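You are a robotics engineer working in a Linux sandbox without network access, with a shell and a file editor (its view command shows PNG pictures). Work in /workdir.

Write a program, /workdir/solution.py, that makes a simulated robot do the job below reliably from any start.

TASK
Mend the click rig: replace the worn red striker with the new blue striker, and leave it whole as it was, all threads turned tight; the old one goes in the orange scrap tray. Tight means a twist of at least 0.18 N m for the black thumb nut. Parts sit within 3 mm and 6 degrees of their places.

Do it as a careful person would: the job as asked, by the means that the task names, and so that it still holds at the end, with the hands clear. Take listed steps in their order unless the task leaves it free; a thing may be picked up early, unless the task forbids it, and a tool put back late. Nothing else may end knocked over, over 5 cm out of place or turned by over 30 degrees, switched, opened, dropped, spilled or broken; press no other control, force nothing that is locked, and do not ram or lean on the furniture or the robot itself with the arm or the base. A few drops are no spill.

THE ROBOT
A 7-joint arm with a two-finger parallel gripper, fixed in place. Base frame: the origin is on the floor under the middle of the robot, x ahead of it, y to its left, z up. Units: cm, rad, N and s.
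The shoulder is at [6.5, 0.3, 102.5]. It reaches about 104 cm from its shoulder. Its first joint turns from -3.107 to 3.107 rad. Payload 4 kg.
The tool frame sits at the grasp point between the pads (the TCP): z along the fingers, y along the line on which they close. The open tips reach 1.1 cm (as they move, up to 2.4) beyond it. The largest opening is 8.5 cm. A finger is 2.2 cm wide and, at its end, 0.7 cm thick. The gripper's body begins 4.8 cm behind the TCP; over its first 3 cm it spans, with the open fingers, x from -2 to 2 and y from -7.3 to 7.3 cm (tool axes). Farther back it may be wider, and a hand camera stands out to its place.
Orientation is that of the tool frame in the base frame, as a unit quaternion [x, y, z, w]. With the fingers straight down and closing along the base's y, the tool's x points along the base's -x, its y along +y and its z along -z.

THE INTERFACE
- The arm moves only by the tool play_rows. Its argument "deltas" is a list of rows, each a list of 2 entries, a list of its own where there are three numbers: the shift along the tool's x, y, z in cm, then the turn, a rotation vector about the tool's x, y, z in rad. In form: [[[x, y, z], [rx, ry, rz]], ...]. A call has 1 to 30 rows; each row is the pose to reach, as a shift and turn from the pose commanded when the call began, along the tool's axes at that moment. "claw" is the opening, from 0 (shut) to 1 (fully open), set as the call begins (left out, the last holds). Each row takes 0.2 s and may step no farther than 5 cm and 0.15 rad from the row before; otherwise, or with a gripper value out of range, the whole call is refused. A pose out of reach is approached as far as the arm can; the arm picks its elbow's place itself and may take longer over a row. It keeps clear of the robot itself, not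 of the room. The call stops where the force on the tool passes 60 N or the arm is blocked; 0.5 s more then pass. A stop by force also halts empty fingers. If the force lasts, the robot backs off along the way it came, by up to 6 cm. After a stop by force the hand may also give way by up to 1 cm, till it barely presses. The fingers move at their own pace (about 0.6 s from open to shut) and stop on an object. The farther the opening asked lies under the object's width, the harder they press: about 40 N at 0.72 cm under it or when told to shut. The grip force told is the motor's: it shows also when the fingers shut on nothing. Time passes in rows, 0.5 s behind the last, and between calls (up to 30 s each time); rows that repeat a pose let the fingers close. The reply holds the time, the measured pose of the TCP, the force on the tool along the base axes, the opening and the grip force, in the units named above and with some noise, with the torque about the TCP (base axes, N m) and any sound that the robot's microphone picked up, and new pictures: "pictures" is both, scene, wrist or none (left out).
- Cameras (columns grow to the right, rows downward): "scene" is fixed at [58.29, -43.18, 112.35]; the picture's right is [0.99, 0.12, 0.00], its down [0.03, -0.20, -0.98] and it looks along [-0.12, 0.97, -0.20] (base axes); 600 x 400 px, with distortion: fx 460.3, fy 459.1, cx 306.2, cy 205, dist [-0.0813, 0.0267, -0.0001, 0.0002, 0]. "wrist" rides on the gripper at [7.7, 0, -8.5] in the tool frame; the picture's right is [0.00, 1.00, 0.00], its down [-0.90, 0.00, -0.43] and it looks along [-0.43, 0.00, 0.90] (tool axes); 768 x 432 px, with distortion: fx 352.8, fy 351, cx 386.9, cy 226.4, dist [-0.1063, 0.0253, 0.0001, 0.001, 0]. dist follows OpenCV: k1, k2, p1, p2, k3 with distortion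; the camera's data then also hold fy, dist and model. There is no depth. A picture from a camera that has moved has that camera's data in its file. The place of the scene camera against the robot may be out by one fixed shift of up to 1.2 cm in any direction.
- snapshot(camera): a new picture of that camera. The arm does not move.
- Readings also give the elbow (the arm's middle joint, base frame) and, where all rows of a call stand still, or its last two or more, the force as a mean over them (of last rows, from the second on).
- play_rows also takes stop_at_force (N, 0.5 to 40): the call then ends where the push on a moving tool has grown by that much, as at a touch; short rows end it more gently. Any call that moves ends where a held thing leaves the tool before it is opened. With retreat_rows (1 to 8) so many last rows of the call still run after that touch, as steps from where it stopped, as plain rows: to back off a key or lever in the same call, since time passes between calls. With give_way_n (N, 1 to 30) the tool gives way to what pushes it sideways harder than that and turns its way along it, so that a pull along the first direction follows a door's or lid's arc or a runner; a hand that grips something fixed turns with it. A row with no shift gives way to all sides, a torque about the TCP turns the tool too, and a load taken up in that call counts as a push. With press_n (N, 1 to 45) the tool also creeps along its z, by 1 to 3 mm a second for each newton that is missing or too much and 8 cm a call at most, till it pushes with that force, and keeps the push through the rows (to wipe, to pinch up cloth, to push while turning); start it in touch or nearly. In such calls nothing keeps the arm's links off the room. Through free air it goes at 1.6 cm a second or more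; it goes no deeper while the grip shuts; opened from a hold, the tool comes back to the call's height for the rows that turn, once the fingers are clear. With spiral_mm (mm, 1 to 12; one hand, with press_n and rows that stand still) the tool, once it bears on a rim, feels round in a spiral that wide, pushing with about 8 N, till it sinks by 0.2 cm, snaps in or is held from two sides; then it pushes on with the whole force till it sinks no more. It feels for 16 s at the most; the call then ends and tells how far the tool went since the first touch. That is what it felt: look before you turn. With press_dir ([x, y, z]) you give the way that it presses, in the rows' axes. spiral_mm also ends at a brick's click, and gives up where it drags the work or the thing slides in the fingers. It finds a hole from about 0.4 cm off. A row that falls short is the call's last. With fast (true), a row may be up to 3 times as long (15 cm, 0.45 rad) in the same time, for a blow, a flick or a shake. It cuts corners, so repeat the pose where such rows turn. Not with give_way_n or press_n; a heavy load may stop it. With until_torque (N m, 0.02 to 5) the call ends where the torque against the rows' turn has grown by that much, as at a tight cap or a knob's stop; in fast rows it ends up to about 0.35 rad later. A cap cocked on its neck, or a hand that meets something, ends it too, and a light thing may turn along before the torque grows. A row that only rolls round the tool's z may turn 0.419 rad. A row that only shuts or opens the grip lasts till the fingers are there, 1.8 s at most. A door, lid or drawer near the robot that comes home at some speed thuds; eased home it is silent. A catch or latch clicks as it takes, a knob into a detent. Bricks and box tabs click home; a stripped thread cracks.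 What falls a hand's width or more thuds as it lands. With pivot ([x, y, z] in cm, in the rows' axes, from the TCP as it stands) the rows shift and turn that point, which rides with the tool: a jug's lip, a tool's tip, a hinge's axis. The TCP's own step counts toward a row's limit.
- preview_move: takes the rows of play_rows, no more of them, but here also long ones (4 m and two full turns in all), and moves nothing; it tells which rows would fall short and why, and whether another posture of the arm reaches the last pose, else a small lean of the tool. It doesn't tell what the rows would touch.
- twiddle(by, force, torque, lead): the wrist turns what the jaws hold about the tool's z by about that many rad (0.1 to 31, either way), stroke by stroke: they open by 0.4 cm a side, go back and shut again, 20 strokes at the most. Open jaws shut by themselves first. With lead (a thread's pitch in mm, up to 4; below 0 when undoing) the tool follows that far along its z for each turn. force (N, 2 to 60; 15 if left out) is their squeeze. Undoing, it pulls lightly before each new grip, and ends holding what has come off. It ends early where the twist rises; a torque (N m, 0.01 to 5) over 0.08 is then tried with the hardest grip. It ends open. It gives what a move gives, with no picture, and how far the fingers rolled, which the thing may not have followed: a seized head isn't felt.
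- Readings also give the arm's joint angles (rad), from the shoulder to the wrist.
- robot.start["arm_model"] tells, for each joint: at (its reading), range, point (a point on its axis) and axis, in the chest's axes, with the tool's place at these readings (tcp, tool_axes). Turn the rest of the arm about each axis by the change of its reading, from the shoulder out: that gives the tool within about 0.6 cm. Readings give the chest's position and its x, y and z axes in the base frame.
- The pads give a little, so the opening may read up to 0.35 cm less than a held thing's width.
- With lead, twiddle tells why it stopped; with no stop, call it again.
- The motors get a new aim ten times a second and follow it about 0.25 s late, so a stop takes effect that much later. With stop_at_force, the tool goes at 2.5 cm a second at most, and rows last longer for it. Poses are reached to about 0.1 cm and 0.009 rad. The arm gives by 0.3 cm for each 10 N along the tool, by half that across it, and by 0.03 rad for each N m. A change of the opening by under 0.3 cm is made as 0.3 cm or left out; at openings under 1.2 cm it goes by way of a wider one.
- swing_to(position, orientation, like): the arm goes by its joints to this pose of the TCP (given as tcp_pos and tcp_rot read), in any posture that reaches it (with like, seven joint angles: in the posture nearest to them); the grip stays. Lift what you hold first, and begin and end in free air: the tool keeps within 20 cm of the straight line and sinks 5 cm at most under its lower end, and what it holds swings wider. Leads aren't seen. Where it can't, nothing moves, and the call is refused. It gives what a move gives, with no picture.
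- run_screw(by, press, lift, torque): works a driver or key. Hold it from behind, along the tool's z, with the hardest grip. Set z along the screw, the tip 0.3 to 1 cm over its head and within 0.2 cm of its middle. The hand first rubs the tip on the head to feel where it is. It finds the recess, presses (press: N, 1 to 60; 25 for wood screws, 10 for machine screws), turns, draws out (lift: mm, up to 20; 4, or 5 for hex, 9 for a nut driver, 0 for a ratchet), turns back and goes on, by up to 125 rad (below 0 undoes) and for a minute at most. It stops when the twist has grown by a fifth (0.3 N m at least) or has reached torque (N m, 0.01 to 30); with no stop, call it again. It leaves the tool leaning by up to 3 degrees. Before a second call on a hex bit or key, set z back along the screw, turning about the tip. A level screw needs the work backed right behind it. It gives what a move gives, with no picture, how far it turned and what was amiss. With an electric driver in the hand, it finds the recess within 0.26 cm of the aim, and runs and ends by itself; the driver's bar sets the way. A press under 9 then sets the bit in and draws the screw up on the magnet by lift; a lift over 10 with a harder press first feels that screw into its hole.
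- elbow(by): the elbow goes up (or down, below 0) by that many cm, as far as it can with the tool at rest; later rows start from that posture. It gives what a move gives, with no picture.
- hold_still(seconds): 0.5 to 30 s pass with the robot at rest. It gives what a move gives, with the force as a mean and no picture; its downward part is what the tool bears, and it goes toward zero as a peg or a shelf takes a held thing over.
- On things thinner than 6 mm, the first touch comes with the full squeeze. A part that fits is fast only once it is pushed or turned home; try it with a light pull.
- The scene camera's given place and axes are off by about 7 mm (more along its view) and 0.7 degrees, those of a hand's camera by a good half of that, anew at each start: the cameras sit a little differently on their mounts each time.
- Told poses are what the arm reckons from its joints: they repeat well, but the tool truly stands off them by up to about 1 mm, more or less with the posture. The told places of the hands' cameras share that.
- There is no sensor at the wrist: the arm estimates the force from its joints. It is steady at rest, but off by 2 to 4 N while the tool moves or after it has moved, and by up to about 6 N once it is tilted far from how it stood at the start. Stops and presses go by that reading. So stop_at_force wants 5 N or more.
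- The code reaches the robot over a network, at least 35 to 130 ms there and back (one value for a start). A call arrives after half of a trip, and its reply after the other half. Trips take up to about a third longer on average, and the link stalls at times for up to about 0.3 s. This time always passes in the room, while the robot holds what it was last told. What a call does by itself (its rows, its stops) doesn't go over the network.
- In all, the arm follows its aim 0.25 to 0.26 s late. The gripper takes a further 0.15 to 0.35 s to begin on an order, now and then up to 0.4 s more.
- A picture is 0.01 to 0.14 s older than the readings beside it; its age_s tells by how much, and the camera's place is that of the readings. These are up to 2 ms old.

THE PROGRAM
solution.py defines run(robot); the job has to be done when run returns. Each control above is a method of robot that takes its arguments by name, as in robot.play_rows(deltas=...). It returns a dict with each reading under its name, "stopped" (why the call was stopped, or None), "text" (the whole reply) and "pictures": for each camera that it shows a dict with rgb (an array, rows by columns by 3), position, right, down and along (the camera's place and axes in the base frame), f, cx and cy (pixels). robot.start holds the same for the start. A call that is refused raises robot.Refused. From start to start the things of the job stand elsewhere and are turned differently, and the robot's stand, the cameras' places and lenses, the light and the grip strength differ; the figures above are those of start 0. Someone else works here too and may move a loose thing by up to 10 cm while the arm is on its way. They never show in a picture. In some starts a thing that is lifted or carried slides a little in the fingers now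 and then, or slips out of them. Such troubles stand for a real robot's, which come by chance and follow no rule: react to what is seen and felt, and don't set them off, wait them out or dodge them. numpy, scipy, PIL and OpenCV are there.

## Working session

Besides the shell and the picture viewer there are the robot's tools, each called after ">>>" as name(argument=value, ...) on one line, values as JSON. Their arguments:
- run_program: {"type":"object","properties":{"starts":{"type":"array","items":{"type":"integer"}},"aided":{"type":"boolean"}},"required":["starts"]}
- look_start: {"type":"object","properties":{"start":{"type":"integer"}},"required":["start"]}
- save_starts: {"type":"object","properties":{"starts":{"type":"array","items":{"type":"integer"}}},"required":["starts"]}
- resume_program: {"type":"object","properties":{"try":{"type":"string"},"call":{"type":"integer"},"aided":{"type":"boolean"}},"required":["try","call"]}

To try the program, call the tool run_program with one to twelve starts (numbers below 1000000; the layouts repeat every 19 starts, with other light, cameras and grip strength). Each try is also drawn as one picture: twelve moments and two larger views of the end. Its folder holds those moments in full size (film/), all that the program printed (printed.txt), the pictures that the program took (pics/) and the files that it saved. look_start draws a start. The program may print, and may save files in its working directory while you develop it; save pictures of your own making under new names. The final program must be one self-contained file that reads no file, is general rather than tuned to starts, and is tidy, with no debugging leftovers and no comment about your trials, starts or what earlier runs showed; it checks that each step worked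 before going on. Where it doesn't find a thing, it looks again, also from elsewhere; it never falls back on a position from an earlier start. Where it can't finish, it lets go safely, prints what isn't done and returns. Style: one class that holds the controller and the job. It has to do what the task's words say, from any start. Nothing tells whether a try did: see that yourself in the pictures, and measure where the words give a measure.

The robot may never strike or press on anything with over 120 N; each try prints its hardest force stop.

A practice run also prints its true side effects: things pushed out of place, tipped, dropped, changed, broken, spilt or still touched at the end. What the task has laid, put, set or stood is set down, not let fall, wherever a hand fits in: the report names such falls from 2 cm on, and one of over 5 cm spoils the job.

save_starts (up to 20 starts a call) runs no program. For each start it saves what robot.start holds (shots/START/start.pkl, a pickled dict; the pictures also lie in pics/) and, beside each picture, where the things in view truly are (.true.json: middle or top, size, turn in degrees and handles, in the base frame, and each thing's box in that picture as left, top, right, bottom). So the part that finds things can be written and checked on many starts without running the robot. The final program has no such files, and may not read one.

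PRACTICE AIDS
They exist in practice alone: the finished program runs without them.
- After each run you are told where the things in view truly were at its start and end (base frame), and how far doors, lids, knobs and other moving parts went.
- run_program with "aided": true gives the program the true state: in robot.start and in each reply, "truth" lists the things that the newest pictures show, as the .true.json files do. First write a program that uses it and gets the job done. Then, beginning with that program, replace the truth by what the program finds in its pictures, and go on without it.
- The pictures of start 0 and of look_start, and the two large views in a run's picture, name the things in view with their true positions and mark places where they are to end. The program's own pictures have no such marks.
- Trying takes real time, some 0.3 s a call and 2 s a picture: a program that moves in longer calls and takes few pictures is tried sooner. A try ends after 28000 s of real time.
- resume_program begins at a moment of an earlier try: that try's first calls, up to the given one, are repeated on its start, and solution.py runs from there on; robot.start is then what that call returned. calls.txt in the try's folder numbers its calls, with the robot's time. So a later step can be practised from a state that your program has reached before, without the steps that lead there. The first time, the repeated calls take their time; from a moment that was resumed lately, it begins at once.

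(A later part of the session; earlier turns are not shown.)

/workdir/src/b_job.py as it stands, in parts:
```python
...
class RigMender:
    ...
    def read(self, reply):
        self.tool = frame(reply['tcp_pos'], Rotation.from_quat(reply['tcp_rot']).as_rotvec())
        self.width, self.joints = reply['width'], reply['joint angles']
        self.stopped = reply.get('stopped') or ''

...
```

```bash
cd /workdir; cat > dev/sum.py <<'E'
"""usage: sum.py 022 -> per try: nut torque stops, glides, retries, probes"""
import sys,glob,re
for f in sorted(glob.glob(f'/workdir/runs/{sys.argv[1]}_start*/trace.txt')):
    L=open(f).read().split('\n'); t='\n'.join(L)
    tq=[]
    for part in re.split(r'=== step',t)[1:]:
        if 'screw_on' in part.split('\n')[0]:
            w=[l for l in part.split('\n') if 'twidd' in l]
            tq.append((re.search(r'rolled: (\S+)',w[-1])[1]+('T' if 'torque asked' in w[-1] else '?')) if w else '-')
    pv=[l for l in L if ' preview ' in l]
    print(f.split('/')[-2],'nuts',tq,'glides',len(pv),'short',sum('short' in l for l in pv),'touches',t.count('TOUCH'),'refused',t.count('refused'),[l[4:60] for l in L if l.startswith('!!!') and 'refused' not in l])
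E
python3 dev/sum.py 022; grep -h 'preview.*short' runs/022*/trace.txt | cut -c1-170; for s in 513 517; do echo "## $s"; grep -v 'fit m' runs/022_start$s/trace.txt | grep -B3 -A12 '!!!' | grep -E 'left the tool|!!!|sight' | sed 's/  */ /g; s/the commanded pose is now the measured one//' | cut -c1-150; done; sed -n '/step 1 /,/step 2 /p' runs/022_start516/trace.txt | grep -v 'fit m' | tail -18 | cut -c1-130
```

```text
022_start513 nuts ['0.017T', '0.035T'] glides 13 short 0 touches 14 refused 0 ['park: the clamp bar slipped out of the fingers']
022_start516 nuts ['0.017T', '0.017T'] glides 12 short 0 touches 13 refused 0 []
022_start517 nuts ['0.017T', '0.017T'] glides 13 short 0 touches 16 refused 0 ['pick: the buffer is no longer where it was seen', 'seat: the right thumb nut slipped out of the fingers']
022_start523 nuts ['0.175T', '0.017T'] glides 12 short 0 touches 14 refused 0 []
022_start525 nuts ['0.017T', '0.0T'] glides 12 short 0 touches 14 refused 0 []
022_start527 nuts ['0.017T', '0.017T'] glides 12 short 0 touches 15 refused 0 []
022_start529 nuts ['0.017T', '0.017T'] glides 12 short 0 touches 13 refused 0 []
022_start531 nuts ['0.017T', '0.017T'] glides 12 short 0 touches 14 refused 0 []
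## 513
[95] play_ t=568.1 [ 2.04 -7.66 12.32] y0.1 w=0.0 Fz=0.7 stopped in row 7: the held thing left the tool; 
!!! park: the clamp bar slipped out of the fingers
 sight clamp bar standing [ 0.99 -9.65 0. ] y-7.2 up1.000 
## 517
 sight buffer None
!!! pick: the buffer is no longer where it was seen
 sight buffer standing [-18.91 -5.32 -0. ] y0.0 up1.000 
[328] play_ t=1083.7 [14.43 -6.91 11.07] y0.1 w=0.0 Fz=-0.2 stopped in row 5: the held thing left the tool; 
!!! seat: the right thumb nut slipped out of the fingers
 sight right thumb nut standing [10.88 -7.86 0. ] y-179.9 up1.000 
[42] play_ t=70.6 [-8.82  0.04 19.99] y-0.1 w=4.45 Fz=0.6  
[43] play_ t=73.0 [-8.85  0.03 17.32] y-0.1 w=4.45 Fz=0.9 stop_at_force=10.00 
[44] twidd t=136.9 [-8.8  -0.05 17.64] y-100.2 w=4.21 Fz=-0.2 by=-31.00 lead=-1.25 force=30.00 fingers rolled: -13.963
[45] twidd t=207.3 [-8.79 -0.05 17.9 ] y-100.0 w=4.21 Fz=-0.9 by=-31.00 lead=-1.25 force=30.00 fingers rolled: -12.566
[46] twidd t=275.1 [-8.73 -0.11 18.7 ] y-100.3 w=2.81 Fz=-0.6 by=-31.00 lead=-1.25 force=30.00 fingers rolled: -12.566 | stopped: 
[47] play_ t=277.6 [-8.79 -0.08 21.33] y-100.3 w=2.81 Fz=-0.1 stop_at_force=20.00 
--- park left thumb nut
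[48] preview 15 every row is in reach
[49] play_ t=281.6 [-23.91 -11.49   6.16] y-104.9 w=2.81 Fz=-0.2  
[50] snap wrist
[51] snap wrist
    grip True [-0.01  0.02  2.72] p-0.0 
[52] play_ t=283.9 [-23.93 -11.53   4.16] y-104.9 w=2.81 Fz=0.4 stop_at_force=10.00 
[53] play_ t=286.4 [-23.87 -11.51   2.8 ] y-104.9 w=2.81 Fz=1.7 stop_at_force=6.00 stopped in row 10 TOUCH
--- release 
[54] play_ t=287.7 [-23.86 -11.5    2.8 ] y-104.9 w=4.39 Fz=1.3 claw=0.52 
[55] play_ t=289.5 [-23.92 -11.53   6.36] y-104.9 w=4.39 Fz=0.2  
=== step 2 take_off right thumb nut call 55
```

View /workdir/runs/022_start517/film.png

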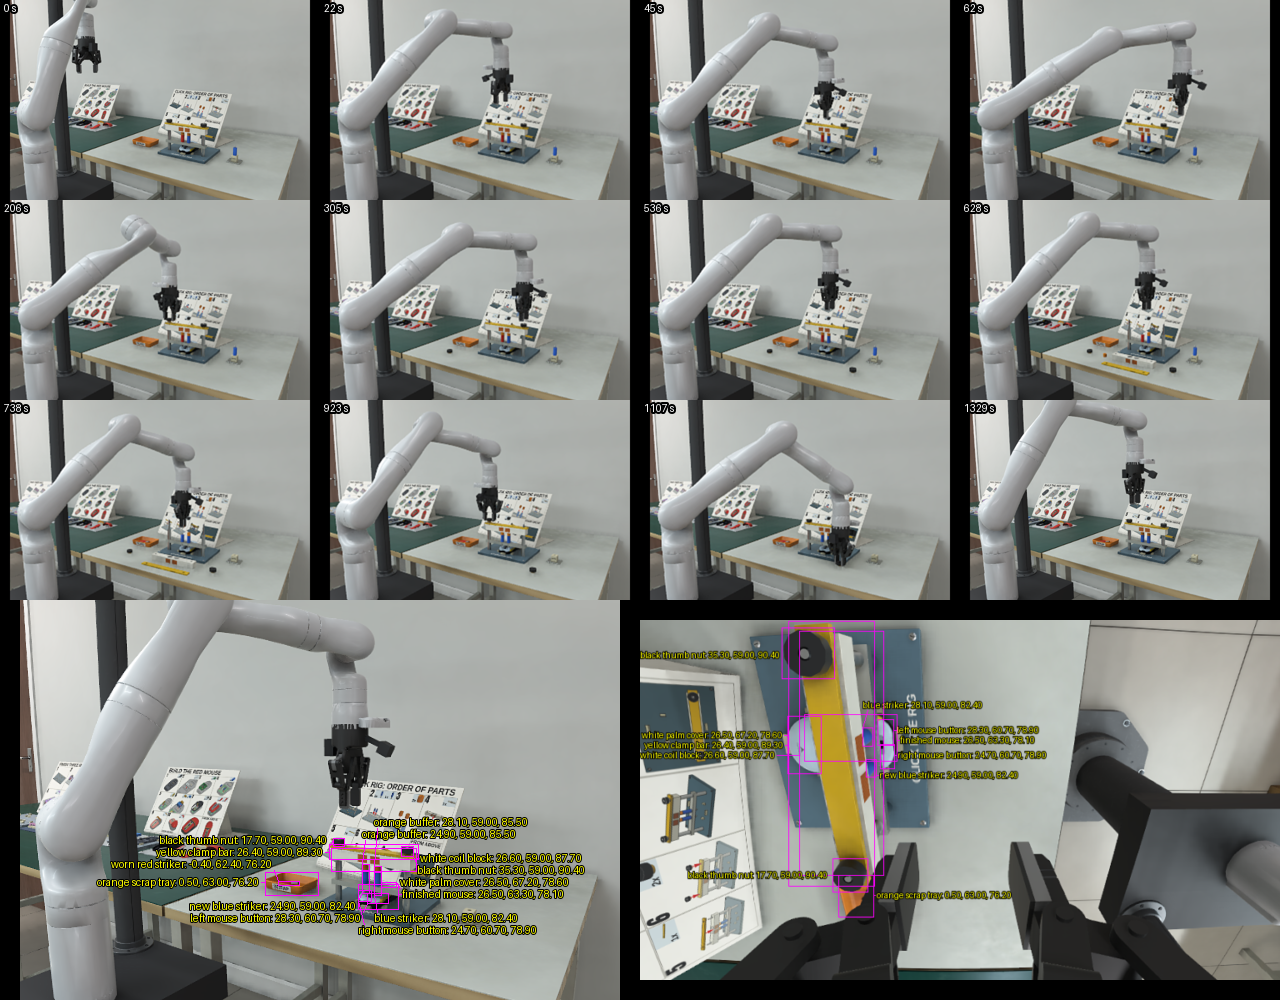

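```bash
cd /workdir && cat dev/build.sh && dev/build.sh final && wc solution.py && sed -n 1,470p solution.py
```

```text
#!/bin/bash
cd /workdir
if [ "$1" = final ]; then cat src/a_vision.py src/b_job.py > solution.py; else cat src/a_vision.py src/b_job.py src/c_dev.py $2 > solution.py; fi
python3 -m py_compile solution.py && wc -l solution.py
1321 solution.py
 1321  8083 65315 solution.py
"""Mend the click rig: strip it down, swap the red striker for the spare, and build it up again.

Units are cm, rad, N and s. Poses are 4 x 4 frames in the robot's base frame. The rig's frame
lies on the table under the middle of the clamp bar, x along the bar, y towards the plate's back.
"""
from itertools import combinations, product
from types import SimpleNamespace

import cv2
import numpy as np
from scipy.optimize import least_squares
from scipy.spatial.transform import Rotation


# ---------------------------------------------------------------- frames

def frame(place=(0, 0, 0), turn=(0, 0, 0)):
    """A frame from a place and a rotation vector."""
    T = np.eye(4)
    T[:3, :3] = Rotation.from_rotvec(turn).as_matrix()
    T[:3, 3] = place
    return T


def nudge(six):
    return frame(six[:3], six[3:6])


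def spin(angle):
    return frame(turn=(0, 0, angle))


def pitch(angle):
    return frame(turn=(0, angle, 0))


def inv(T):
    return np.linalg.inv(T)


def carry(T, points):
    return np.asarray(points, float) @ T[:3, :3].T + T[:3, 3]


def rotvec(T):
    return Rotation.from_matrix(T[:3, :3]).as_rotvec()


def heading(T):
    return np.arctan2(T[1, 0], T[0, 0])


def wrap(angle, period=2 * np.pi):
    return (angle + period / 2) % period - period / 2


def moved(T, shift):
    """T shifted along the base axes."""
    return frame(shift) @ T


def raised(T, height):
    return moved(T, (0, 0, height))


def apart(A, B):
    return np.linalg.norm(A[:3, 3] - B[:3, 3])


DOWN = frame(turn=(np.pi, 0, 0))
YAWS = np.arange(24) * np.pi / 12


# ---------------------------------------------------------------- shapes
# A shape lists convex point sets with their colours, the foremost first.
# None marks a piece that only hides others; a 'hole' hides nothing.

def box(x, y, z):
    return np.array(list(product(x, y, z)), float)


def drum(radius, z, x=0.0):
    turn = np.linspace(0, 2 * np.pi, 40, endpoint=False)
    return np.array([(x + radius * np.cos(t), radius * np.sin(t), h) for h in z for t in turn])


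def placed(T, shape):
    return [(carry(T, solid), colour) for solid, colour in shape]


def striker_shape(colour):
    return [(drum(0.3, (5.7, 6.6)), None), (drum(0.77, (2.2, 5.7)), colour), (drum(0.3, (0, 2.2)), None)]


def lying_striker_shape(colour):
    """With its pins and its tip, dark when worn, which tell its ends apart."""
    return [(drum(0.77, (2.3, 5.7)), colour), (drum(0.36, (0.1, 0.6)), 'black' if colour == 'red' else 'white'),
            (drum(0.33, (0.6, 2.3)), 'steel'), (drum(0.28, (5.7, 6.45)), 'steel')]


def holes(height):
    return [(drum(0.47, [height], x), 'hole') for x in (-STUD_X, STUD_X)]


STUD_X, STRIKER_X = 8.8, 1.6
STRIKER_Z, BUFFER_Z, BLOCK_Z, BAR_Z, NUT_Z, RIG_TOP = 4.1, 9.8, 11.4, 14.0, 14.6, 16.2
BAR_TOP, SPARE_Z, TRAY_FLOOR = 14.6, 0.7, 0.4

KNOB = [(drum(1.355, (0.45, 1.58)), 'black')]
COLLAR = [(drum(0.413, [0]), 'hole'), (drum(0.78, (0, 0.45)), 'brass')]
NUT = [(drum(0.413, [1.58]), 'hole')] + KNOB
BAR = holes(0.6) + [(box((-10.76, 10.76), (-1.18, 1.18), (0, 0.6)), 'yellow')]
BLOCK = holes(2.6) + [(box((-10.08, 10.08), (-1.575, 1.575), [2.6]), 'white'),
                      (box((-10.1, 10.1), (-1.6, 1.6), (0, 2.6)), None)]
BUFFER = [(drum(0.35, [1.4]), 'hole'), (drum(0.79, (-0.04, 1.4)), 'orange')]
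TRAY = [(box((-5.86, 5.86), (-4.37, 4.37), (0, 2.42)), 'orange')]
RIG = (placed(frame((-STUD_X, 0, NUT_Z)), KNOB) + placed(frame((STUD_X, 0, NUT_Z)), KNOB)
       + placed(frame((0, 0, BAR_Z)), BAR[2:]) + placed(frame((0, 0, BLOCK_Z)), BLOCK[3:])
       + [(box((-10.2, 10.2), (-1.3, 1.3), (1, BLOCK_Z)), None), (box((-12, 12), (-5.5, 13.5), (0, 1)), 'slate')])


def finger_reach(width):
    """How far the finger tips stand beyond the TCP at this opening."""
    return 2.4 + 5.7 * (np.sqrt(1 - (width / 11.4 - 0.104) ** 2) - 0.9946)


def finger_solids(width):
    tip, solids = finger_reach(width), []
    for side in (-1, 1):
        y = side * (width / 2 + np.array([0, 0.8, 1.5, 2.7]))
        solids.append(np.r_[box((-1.15, 1.15), y[:2], [tip]), box((-1.15, 1.15), y[[0, 2]], (tip - 1.2, tip - 4))])
        solids.append(np.r_[box((-1.5, 1.5), y[[0, 3]], [tip - 3.7]), box((-2, 2), (y[0], side * 7.3), [-4.8])])
    return solids


# ---------------------------------------------------------------- pictures

def balanced(rgb):
    """The picture scaled so that its lighter greys, mostly the table, come out neutral and equally bright."""
    pixels = rgb[::4, ::4].reshape(-1, 3)
    greys = pixels[np.ptp(pixels, axis=1) <= 0.25 * pixels.max(1)]
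    if len(greys) < 50:
        return rgb
    level = greys.sum(1)
    low, high = np.percentile(level, (55, 85))
    return rgb * (170 / np.maximum(greys[(level >= low) & (level <= high)].mean(0), 20))


def make_view(picture):
    eye = np.eye(4)
    axes = np.array([picture['right'], picture['down'], picture['along']], float).T
    eye[:3, :3] = Rotation.from_matrix(axes).as_matrix()
    eye[:3, 3] = picture['position']
    lens = np.array([[picture['f'], 0, picture['cx']], [0, picture.get('fy', picture['f']), picture['cy']], [0, 0, 1]])
    rgb = balanced(cv2.GaussianBlur(picture['rgb'].astype(np.float32), (0, 0), 0.6))
    return SimpleNamespace(rgb=rgb, told=eye, eye=eye, lens=lens, hand=[],
                           dist=np.array(picture.get('dist', np.zeros(5)), float))


def project(view, points, eye=None):
    eye = view.eye if eye is None else eye
    local = (np.asarray(points, float) - eye[:3, 3]) @ eye[:3, :3]
    depth = np.maximum(local[..., 2], 0.5)
    x, y = local[..., 0] / depth, local[..., 1] / depth
    k1, k2, p1, p2, k3 = view.dist
    r = np.minimum(x * x + y * y, 2.5)
    gain = 1 + r * (k1 + r * (k2 + r * k3))
    u = x * gain + 2 * p1 * x * y + p2 * (r + 2 * x * x)
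    v = y * gain + 2 * p2 * x * y + p1 * (r + 2 * y * y)
    return np.stack([u * view.lens[0, 0] + view.lens[0, 2], v * view.lens[1, 1] + view.lens[1, 2]], -1)


def on_level(view, pixels, z):
    """Where the rays of these pixels meet the level plane at height z."""
    flat = cv2.undistortPoints(np.asarray(pixels, float).reshape(-1, 1, 2), view.lens, view.dist)[:, 0]
    rays = np.c_[flat, np.ones(len(flat))] @ view.eye[:3, :3].T
    return view.eye[:3, 3] + rays * ((z - view.eye[2, 3]) / np.minimum(rays[:, 2], -1e-3))[:, None]


def sample(image, pixels):
    grid = pixels.reshape(len(pixels), -1, 2).astype(np.float32)
    values = cv2.remap(image, grid[..., 0], grid[..., 1], cv2.INTER_LINEAR, borderMode=cv2.BORDER_REPLICATE)
    return values.reshape(pixels.shape[:-1] + image.shape[2:])


def ramp(value, low, high):
    return np.clip((value - low) / (high - low), 0, 1)


def likeness(rgb, colour):
    """How well balanced pixels fit a colour's name, from 0 to 1."""
    r, g, b = rgb[..., 0], rgb[..., 1], rgb[..., 2]
    top = np.maximum(np.maximum(r, g), b) + 6
    warm, hue = ramp((r - b) / top, 0.4, 0.58), (g - b) / np.maximum(r - b, 1)
    if colour == 'yellow':
        return warm * ramp(hue, 0.56, 0.66)
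    if colour == 'brass':
        return warm * ramp(hue, 0.4, 0.5)
    if colour == 'orange':
        return warm * ramp(hue, 0.13, 0.22) * ramp(hue, 0.62, 0.53)
    if colour == 'red':
        return warm * ramp(hue, 0.2, 0.1)
    if colour == 'blue':
        return ramp((b - r) / top, 0.4, 0.55) * ramp((b - g) / top, 0.28, 0.4)
    if colour == 'slate':
        return ramp((b - r) / top, 0.1, 0.22) * ramp((b - g) / top, 0.36, 0.27) * ramp(top, 190, 160)
    return ramp(top, 110, 80) * ramp((top - np.minimum(np.minimum(r, g), b)) / top, 0.5, 0.35)


def covered(view, solids, margin=3):
    """Mask of the pixels behind these convex solids (base frame)."""
    mask = np.zeros(view.rgb.shape[:2], np.uint8)
    for solid in solids:
        mates = solid[:, None] if len(solid) < 20 else np.roll(solid, len(solid) // 2, axis=0)
        dense = np.linspace(solid, mates, 5).reshape(-1, 3)
        dense = dense[(dense - view.eye[:3, 3]) @ view.eye[:3, 2] > 0.5]
        if len(dense):
            cv2.fillConvexPoly(mask, cv2.convexHull(np.clip(project(view, dense), -3000, 3000).astype(np.int32)), 1)
    return cv2.dilate(mask, np.ones((2 * margin + 1,) * 2, np.uint8)) > 0


def patches(mask, least, most=40):
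    """The pixels (column, row) of each connected patch of a mask, the largest first."""
    count, labels, stats, _ = cv2.connectedComponentsWithStats(mask.astype(np.uint8))
    order = [k for k in 1 + np.argsort(-stats[1:, 4]) if stats[k, 4] >= least]
    return [np.argwhere(labels == k)[:, ::-1] for k in order[:most]]


def colour_patches(view, colour, least=20):
    return patches((likeness(view.rgb, colour) > 0.5) & ~covered(view, view.hand), least)


def span(points):
    """Middle, heading and length of a longish cloud of points on a level."""
    middle = points.mean(0)
    axis = np.linalg.svd(points[:, :2] - middle[:2], full_matrices=False)[2][0]
    along = (points[:, :2] - middle[:2]) @ axis
    middle[:2] += axis * (along.max() + along.min()) / 2
    return middle, np.arctan2(axis[1], axis[0]), np.ptp(along)


def outline(view, pose, solid, hidden, spacing=4.0):
    """Visible points on a convex solid's outline (in its own frame), and their outward normals."""
    local = carry(inv(view.eye) @ pose, solid)
    flat = view.lens[0, 0] * local[:, :2] / np.maximum(local[:, 2:], 0.5)
    ring = cv2.convexHull(flat.astype(np.float32), returnPoints=False)[:, 0]
    ring = np.r_[ring, ring[0]]
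    run = np.r_[0, np.cumsum(np.linalg.norm(np.diff(flat[ring], axis=0), axis=1))]
    at = np.linspace(0, run[-1], int(np.clip(run[-1] / spacing, 16, 240)), endpoint=False)
    points, ahead = (np.stack([np.interp(a, run, solid[ring, k]) for k in range(3)], 1) for a in (at, at + 0.2))
    pixels = project(view, carry(pose, points))
    along = project(view, carry(pose, ahead)) - pixels
    normals = along[:, ::-1] * (1, -1) / np.maximum(np.linalg.norm(along, axis=1), 1e-9)[:, None]
    keep = np.all((pixels > 3) & (pixels < np.array(hidden.shape[::-1]) - 4), axis=1)
    keep[keep] = ~hidden[pixels[keep, 1].astype(int), pixels[keep, 0].astype(int)]
    return points[keep], normals[keep]


def outlines(view, pose, shape, blockers=()):
    """Points, normals and colour of each visible outline of a shape."""
    hidden, found = covered(view, list(view.hand) + list(blockers)), []
    for solid, colour in shape:
        if colour:
            found.append((*outline(view, pose, solid, hidden), colour))
        if colour != 'hole':
            hidden = hidden | covered(view, [carry(pose, solid)])
    return [entry for entry in found if len(entry[0])]


def edge_strength(inner, outer, colour):
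    """How strongly two colours, from either side of an outline, speak for a thing's edge."""
    if colour == 'hole':
        return ramp((outer - inner).mean(-1), 0, 40)
    step = ramp(np.linalg.norm(outer - inner, axis=-1), 3, 40)
    if colour == 'steel':
        return step
    if colour == 'white':
        return step * ramp((inner - outer).mean(-1), -12, 4)
    return step * likeness(inner, colour) * (1 - 0.9 * likeness(outer, colour))


def find_edges(view, pixels, normals, colour, reach):
    """Offsets along the normals to the thing's edge, finer than a pixel, and their weights."""
    t = np.arange(-reach - 2.5, reach + 2.6, 0.5)
    line = pixels[:, None] + t[None, :, None] * normals[:, None]
    side = normals[:, None, ::-1] * (1, -1)
    colours = (sample(view.rgb, line - side) + sample(view.rgb, line) + sample(view.rgb, line + side)) / 3
    strength = edge_strength(colours[:, :-10], colours[:, 10:], colour)
    slope = np.linalg.norm(colours[:, 7:-3] - colours[:, 3:-7], axis=-1)
    best = np.argmax(strength * np.sqrt(slope) * (1 - 0.3 * np.abs(t[5:-5]) / reach), axis=1)
    rows = np.arange(len(pixels))
    window = colours[rows[:, None], best[:, None] + np.arange(11)]
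    step = window[:, -1] - window[:, 0]
    share = np.einsum('ntc,nc->nt', window - window[:, :1], step) / np.maximum((step ** 2).sum(1), 1)[:, None]
    return t[best + 10] - 0.5 * (np.clip(share, -0.2, 1.2).sum(1) - 0.5), strength[rows, best]


def fit(views, pose, shape, freedom, blockers=(), mount_freedom=(0,) * 6, reaches=(8, 4, 2.5)):
    """Refine a thing's pose on its outlines in the views.

    freedom: how far the pose may be out (three shifts, three turns, in its own frame).
    mount_freedom: the same for the camera on its mount, which is then fitted too.
    reaches: how many pixels to either side an edge is sought, round by round.
    """
    sigma = np.r_[freedom, mount_freedom].astype(float)
    free, x, eyes = sigma > 0, np.zeros(12), [view.eye for view in views]
    views = [SimpleNamespace(**vars(view)) for view in views]

    def misfit(values):
        y = np.zeros(12)
        y[free] = values
        at, fix = pose @ nudge(y), nudge(y[6:])
        return np.concatenate([((project(views[k], carry(at, points), eyes[k] @ fix) - goal) * normals).sum(1)
                               for k, points, normals, goal, _ in marks])

    for reach in reaches:
        at, marks = pose @ nudge(x), []
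        for k, view in enumerate(views):
            view.eye = eyes[k] @ nudge(x[6:])
            for points, normals, colour in outlines(view, at, shape, blockers):
                pixels = project(view, carry(at, points))
                offset, weight = find_edges(view, pixels, normals, colour, reach)
                if colour == 'hole':
                    weight[weight > 0.2] *= 3
                marks.append((k, points, normals, pixels + offset[:, None] * normals, weight))
        if not marks:
            return SimpleNamespace(pose=pose, mount=np.eye(4), match=0.0, count=0, sought=0)
        weight, scale = np.concatenate([mark[4] for mark in marks]), reach / 4
        for _ in range(4):
            trust = np.sqrt(weight / (1 + (misfit(x[free]) / scale) ** 2))
            x[free] = least_squares(lambda v: np.r_[trust * misfit(v), v / sigma[free]], x[free],
                                    x_scale=sigma[free], method='lm', max_nfev=40).x
    good = (np.abs(misfit(x[free])) < 1.2) & (weight > 0.2)
    return SimpleNamespace(pose=pose @ nudge(x), mount=nudge(x[6:]),
                           match=good.mean(), count=good.sum(), sought=len(good))


def spot_rig(view):
    """The rig's rough pose from one picture: the yellow bar's length gives its distance, the plate its back."""
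    best, eye = None, view.eye[:3, 3]
    for patch in colour_patches(view, 'yellow', 60)[:5]:
        middle, yaw, length = span(on_level(view, patch, eye[2] - 1))
        middle = eye + (middle - eye) * 22 / length
        if np.hypot(*middle[:2]) > 130:
            continue
        for turn in (yaw, yaw + np.pi):
            guess = frame(middle - (0, 0, BAR_TOP), (0, 0, turn))
            found = fit([view], guess, RIG, (4, 4, 4, 0, 0, 0.15), reaches=(24, 12, 6, 3))
            if found.match > 0.62 and found.count > 60 and (best is None or found.match > best.match):
                best = found
    return best


def dark_spots(view, level):
    """Places on a level where the picture shows a small dark spot, such as a hole."""
    grey = view.rgb.mean(-1)
    size = int(1.8 * view.lens[0, 0] / (view.eye[2, 3] - level)) | 1
    around = cv2.morphologyEx(grey, cv2.MORPH_CLOSE, np.ones((size, size), np.uint8))
    mask = (around > 140) & (grey < 0.68 * around) & ~covered(view, view.hand)
    spots = [on_level(view, patch, level) for patch in patches(mask, 12, 150)]
    return [spot.mean(0) for spot in spots if 0.4 < span(spot)[2] < 1.5]


def hole_pairs(view, level, distance):
    """Pairs of holes on a level, that far apart and with a light surface between them."""
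    for first, second in combinations(dark_spots(view, level), 2):
        if abs(np.linalg.norm(first - second) - distance) < 0.7:
            between = sample(view.rgb, project(view, np.linspace(first, second, 30)[2:-2]))
            if np.mean(between.min(-1) > 135) > 0.75:
                yield np.array([first, second])


def is_bare(view, points, blockers):
    """Whether these points of the table are mostly in sight and all of one plain grey."""
    pixels = np.rint(project(view, points)).astype(int)
    hidden = covered(view, list(view.hand) + list(blockers))
    pixels = pixels[np.all((pixels >= 0) & (pixels < hidden.shape[::-1]), axis=1)]
    pixels = pixels[~hidden[pixels[:, 1], pixels[:, 0]]]
    if len(pixels) < len(points) / 3:
        return False
    colours = view.rgb[pixels[:, 1], pixels[:, 0]]
    plain = (np.ptp(colours, axis=1) < 35) & (colours.mean(1) > 0.6 * np.median(colours))
    return np.median(colours) > 100 and plain.mean() > 0.985


# ---------------------------------------------------------------- parts and room

def new_rest(kind, shape, at, freedom, low=0.15):
    """A way in which a part may come to rest, with what then shows of it, in a level frame under it: its stance.

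    at: the part's frame in the stance. freedom: as for fit. low: the height of the finger tips that take it.
    """
    return SimpleNamespace(kind=kind, shape=placed(at, shape), at=at, freedom=freedom, low=low,
                           turns=(0, np.pi) if kind == 'lying' else (0,))


def lying(shape, radius, held_at):
    """A round part on its side, its top towards the stance's x."""
    return new_rest('lying', shape, frame((-held_at, 0, radius)) @ pitch(np.pi / 2), (1, 1, 0, 0, 0, 0.3))


def upturned(shape, height):
    return new_rest('upturned', shape, frame((0, 0, height)) @ pitch(np.pi), (1, 1, 0, 0, 0, 0))


def propped(shape):
    """A long part that rests partly on something else."""
    return new_rest('propped', shape, np.eye(4), (1, 1, 1, 0.2, 0.1, 0.15))


def resting(part, pose):
    """The way in which a part at this pose rests, and its stance."""
    rest = min(part.rests, key=lambda rest: abs(rest.at[2, 2] - pose[2, 2]))
    return rest, max((pose @ spin(turn) @ inv(rest.at) for turn in rest.turns), key=lambda T: T[2, 2])


def new_part(name, shape, colour, width=0.0, opening=0.0, low=0.0, draw=0.0, squeeze=0.0, offset=0.0, fallen=()):
    """A loose thing, its frame in the middle of its foot.

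    width, opening, squeeze: the jaws on it, around it and as asked (soft things are not gripped fully).
    low: the finger tips' height over its foot. draw: how deep it sits in or on its seat.
    offset: how far from its middle a long part is held, so that the camera sees one of its holes.
    fallen: the ways in which it may rest besides standing.
    Filled in later are pose (where it was last), home (its place in the rig), and where it may wait:
    in a socket, or else on the table near a spot. foot is its height over the table as it waits.
    """
    points = np.concatenate([solid for solid, _ in shape])
    hover = max(points[:, 2].max() - low + 2, 4.5 if offset else 3.5)
    standing = new_rest('standing', shape, np.eye(4), (1, 1, 0, 0, 0, 0.15 if points[:, 0].max() > 2 else 0), low)
    return SimpleNamespace(name=name, shape=shape, colour=colour, bounds=(points.min(0), points.max(0)),
                           width=width, opening=opening, draw=draw, squeeze=squeeze, offset=offset, hover=hover,
                           long=offset > 0, rests=[standing, *fallen],
                           pose=None, home=None, socket=None, spot=None, foot=0.0)


def holds(part, rest):
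    """(cost, yaw, tilt, offset) of the tool on a part.

    One that stands is taken from above. One that has fallen over is taken from far over, so that it
    can be turned up; where there is no room for that, it is taken from above and moved first.
    """
    if part.long:
        return [(0, yaw, 0, part.offset) for yaw in (0, np.pi)]
    if rest.kind == 'lying':
        return [(0, np.pi, CAMERA_UP, 0), (0, 0, CAMERA_DOWN, 0)] + [
            (20 + abs(tilt) + abs(offset) / 2, yaw, tilt, offset)
            for yaw, tilt, offset in product((0, np.pi), (0, 0.4, -0.4), (0, 0.6, -0.6))]
    if rest.kind == 'upturned':
        return [(0 if tilt else 20, yaw, tilt, 0) for yaw in YAWS for tilt in (CAMERA_UP, CAMERA_DOWN, 0)]
    return [(6 * tilt, yaw, tilt, 0) for yaw in YAWS for tilt in ((0,) if part.shape is NUT else (0, 0.25, 0.4))]


def hold_on(part, rest, yaw, tilt, offset):
    """The tool's frame in a part's stance, for jaws that close across its axis."""
    height = rest.low + PAD * np.cos(tilt) + 1.1 * abs(np.sin(tilt))
    pads = spin(yaw) @ frame((offset, 0, height)) @ DOWN @ pitch(tilt)
    return pads @ frame((0, 0, PAD - finger_reach(part.width)))


def squared(grip):
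    """A part's frame in the tool's, as the pads leave it: they centre it, but it may slide and pitch between them."""
    turned = np.pi if grip[1, 1] > 0 else 0
    place = grip[0, 3], np.clip(grip[1, 3], -0.08, 0.08), grip[2, 3]
    return frame(place) @ pitch(np.arctan2(-grip[0, 2], -grip[2, 2])) @ DOWN @ spin(turned)


def hand_balls(opening):
    """Fingers, links, palm, camera and wrist as balls (x, y, z, radius) in the tool's frame."""
    tip, half = finger_reach(opening), opening / 2
    balls = [(x, side * (half + 0.35 + 0.15 * back), tip - 0.35 - back, 0.35)
```

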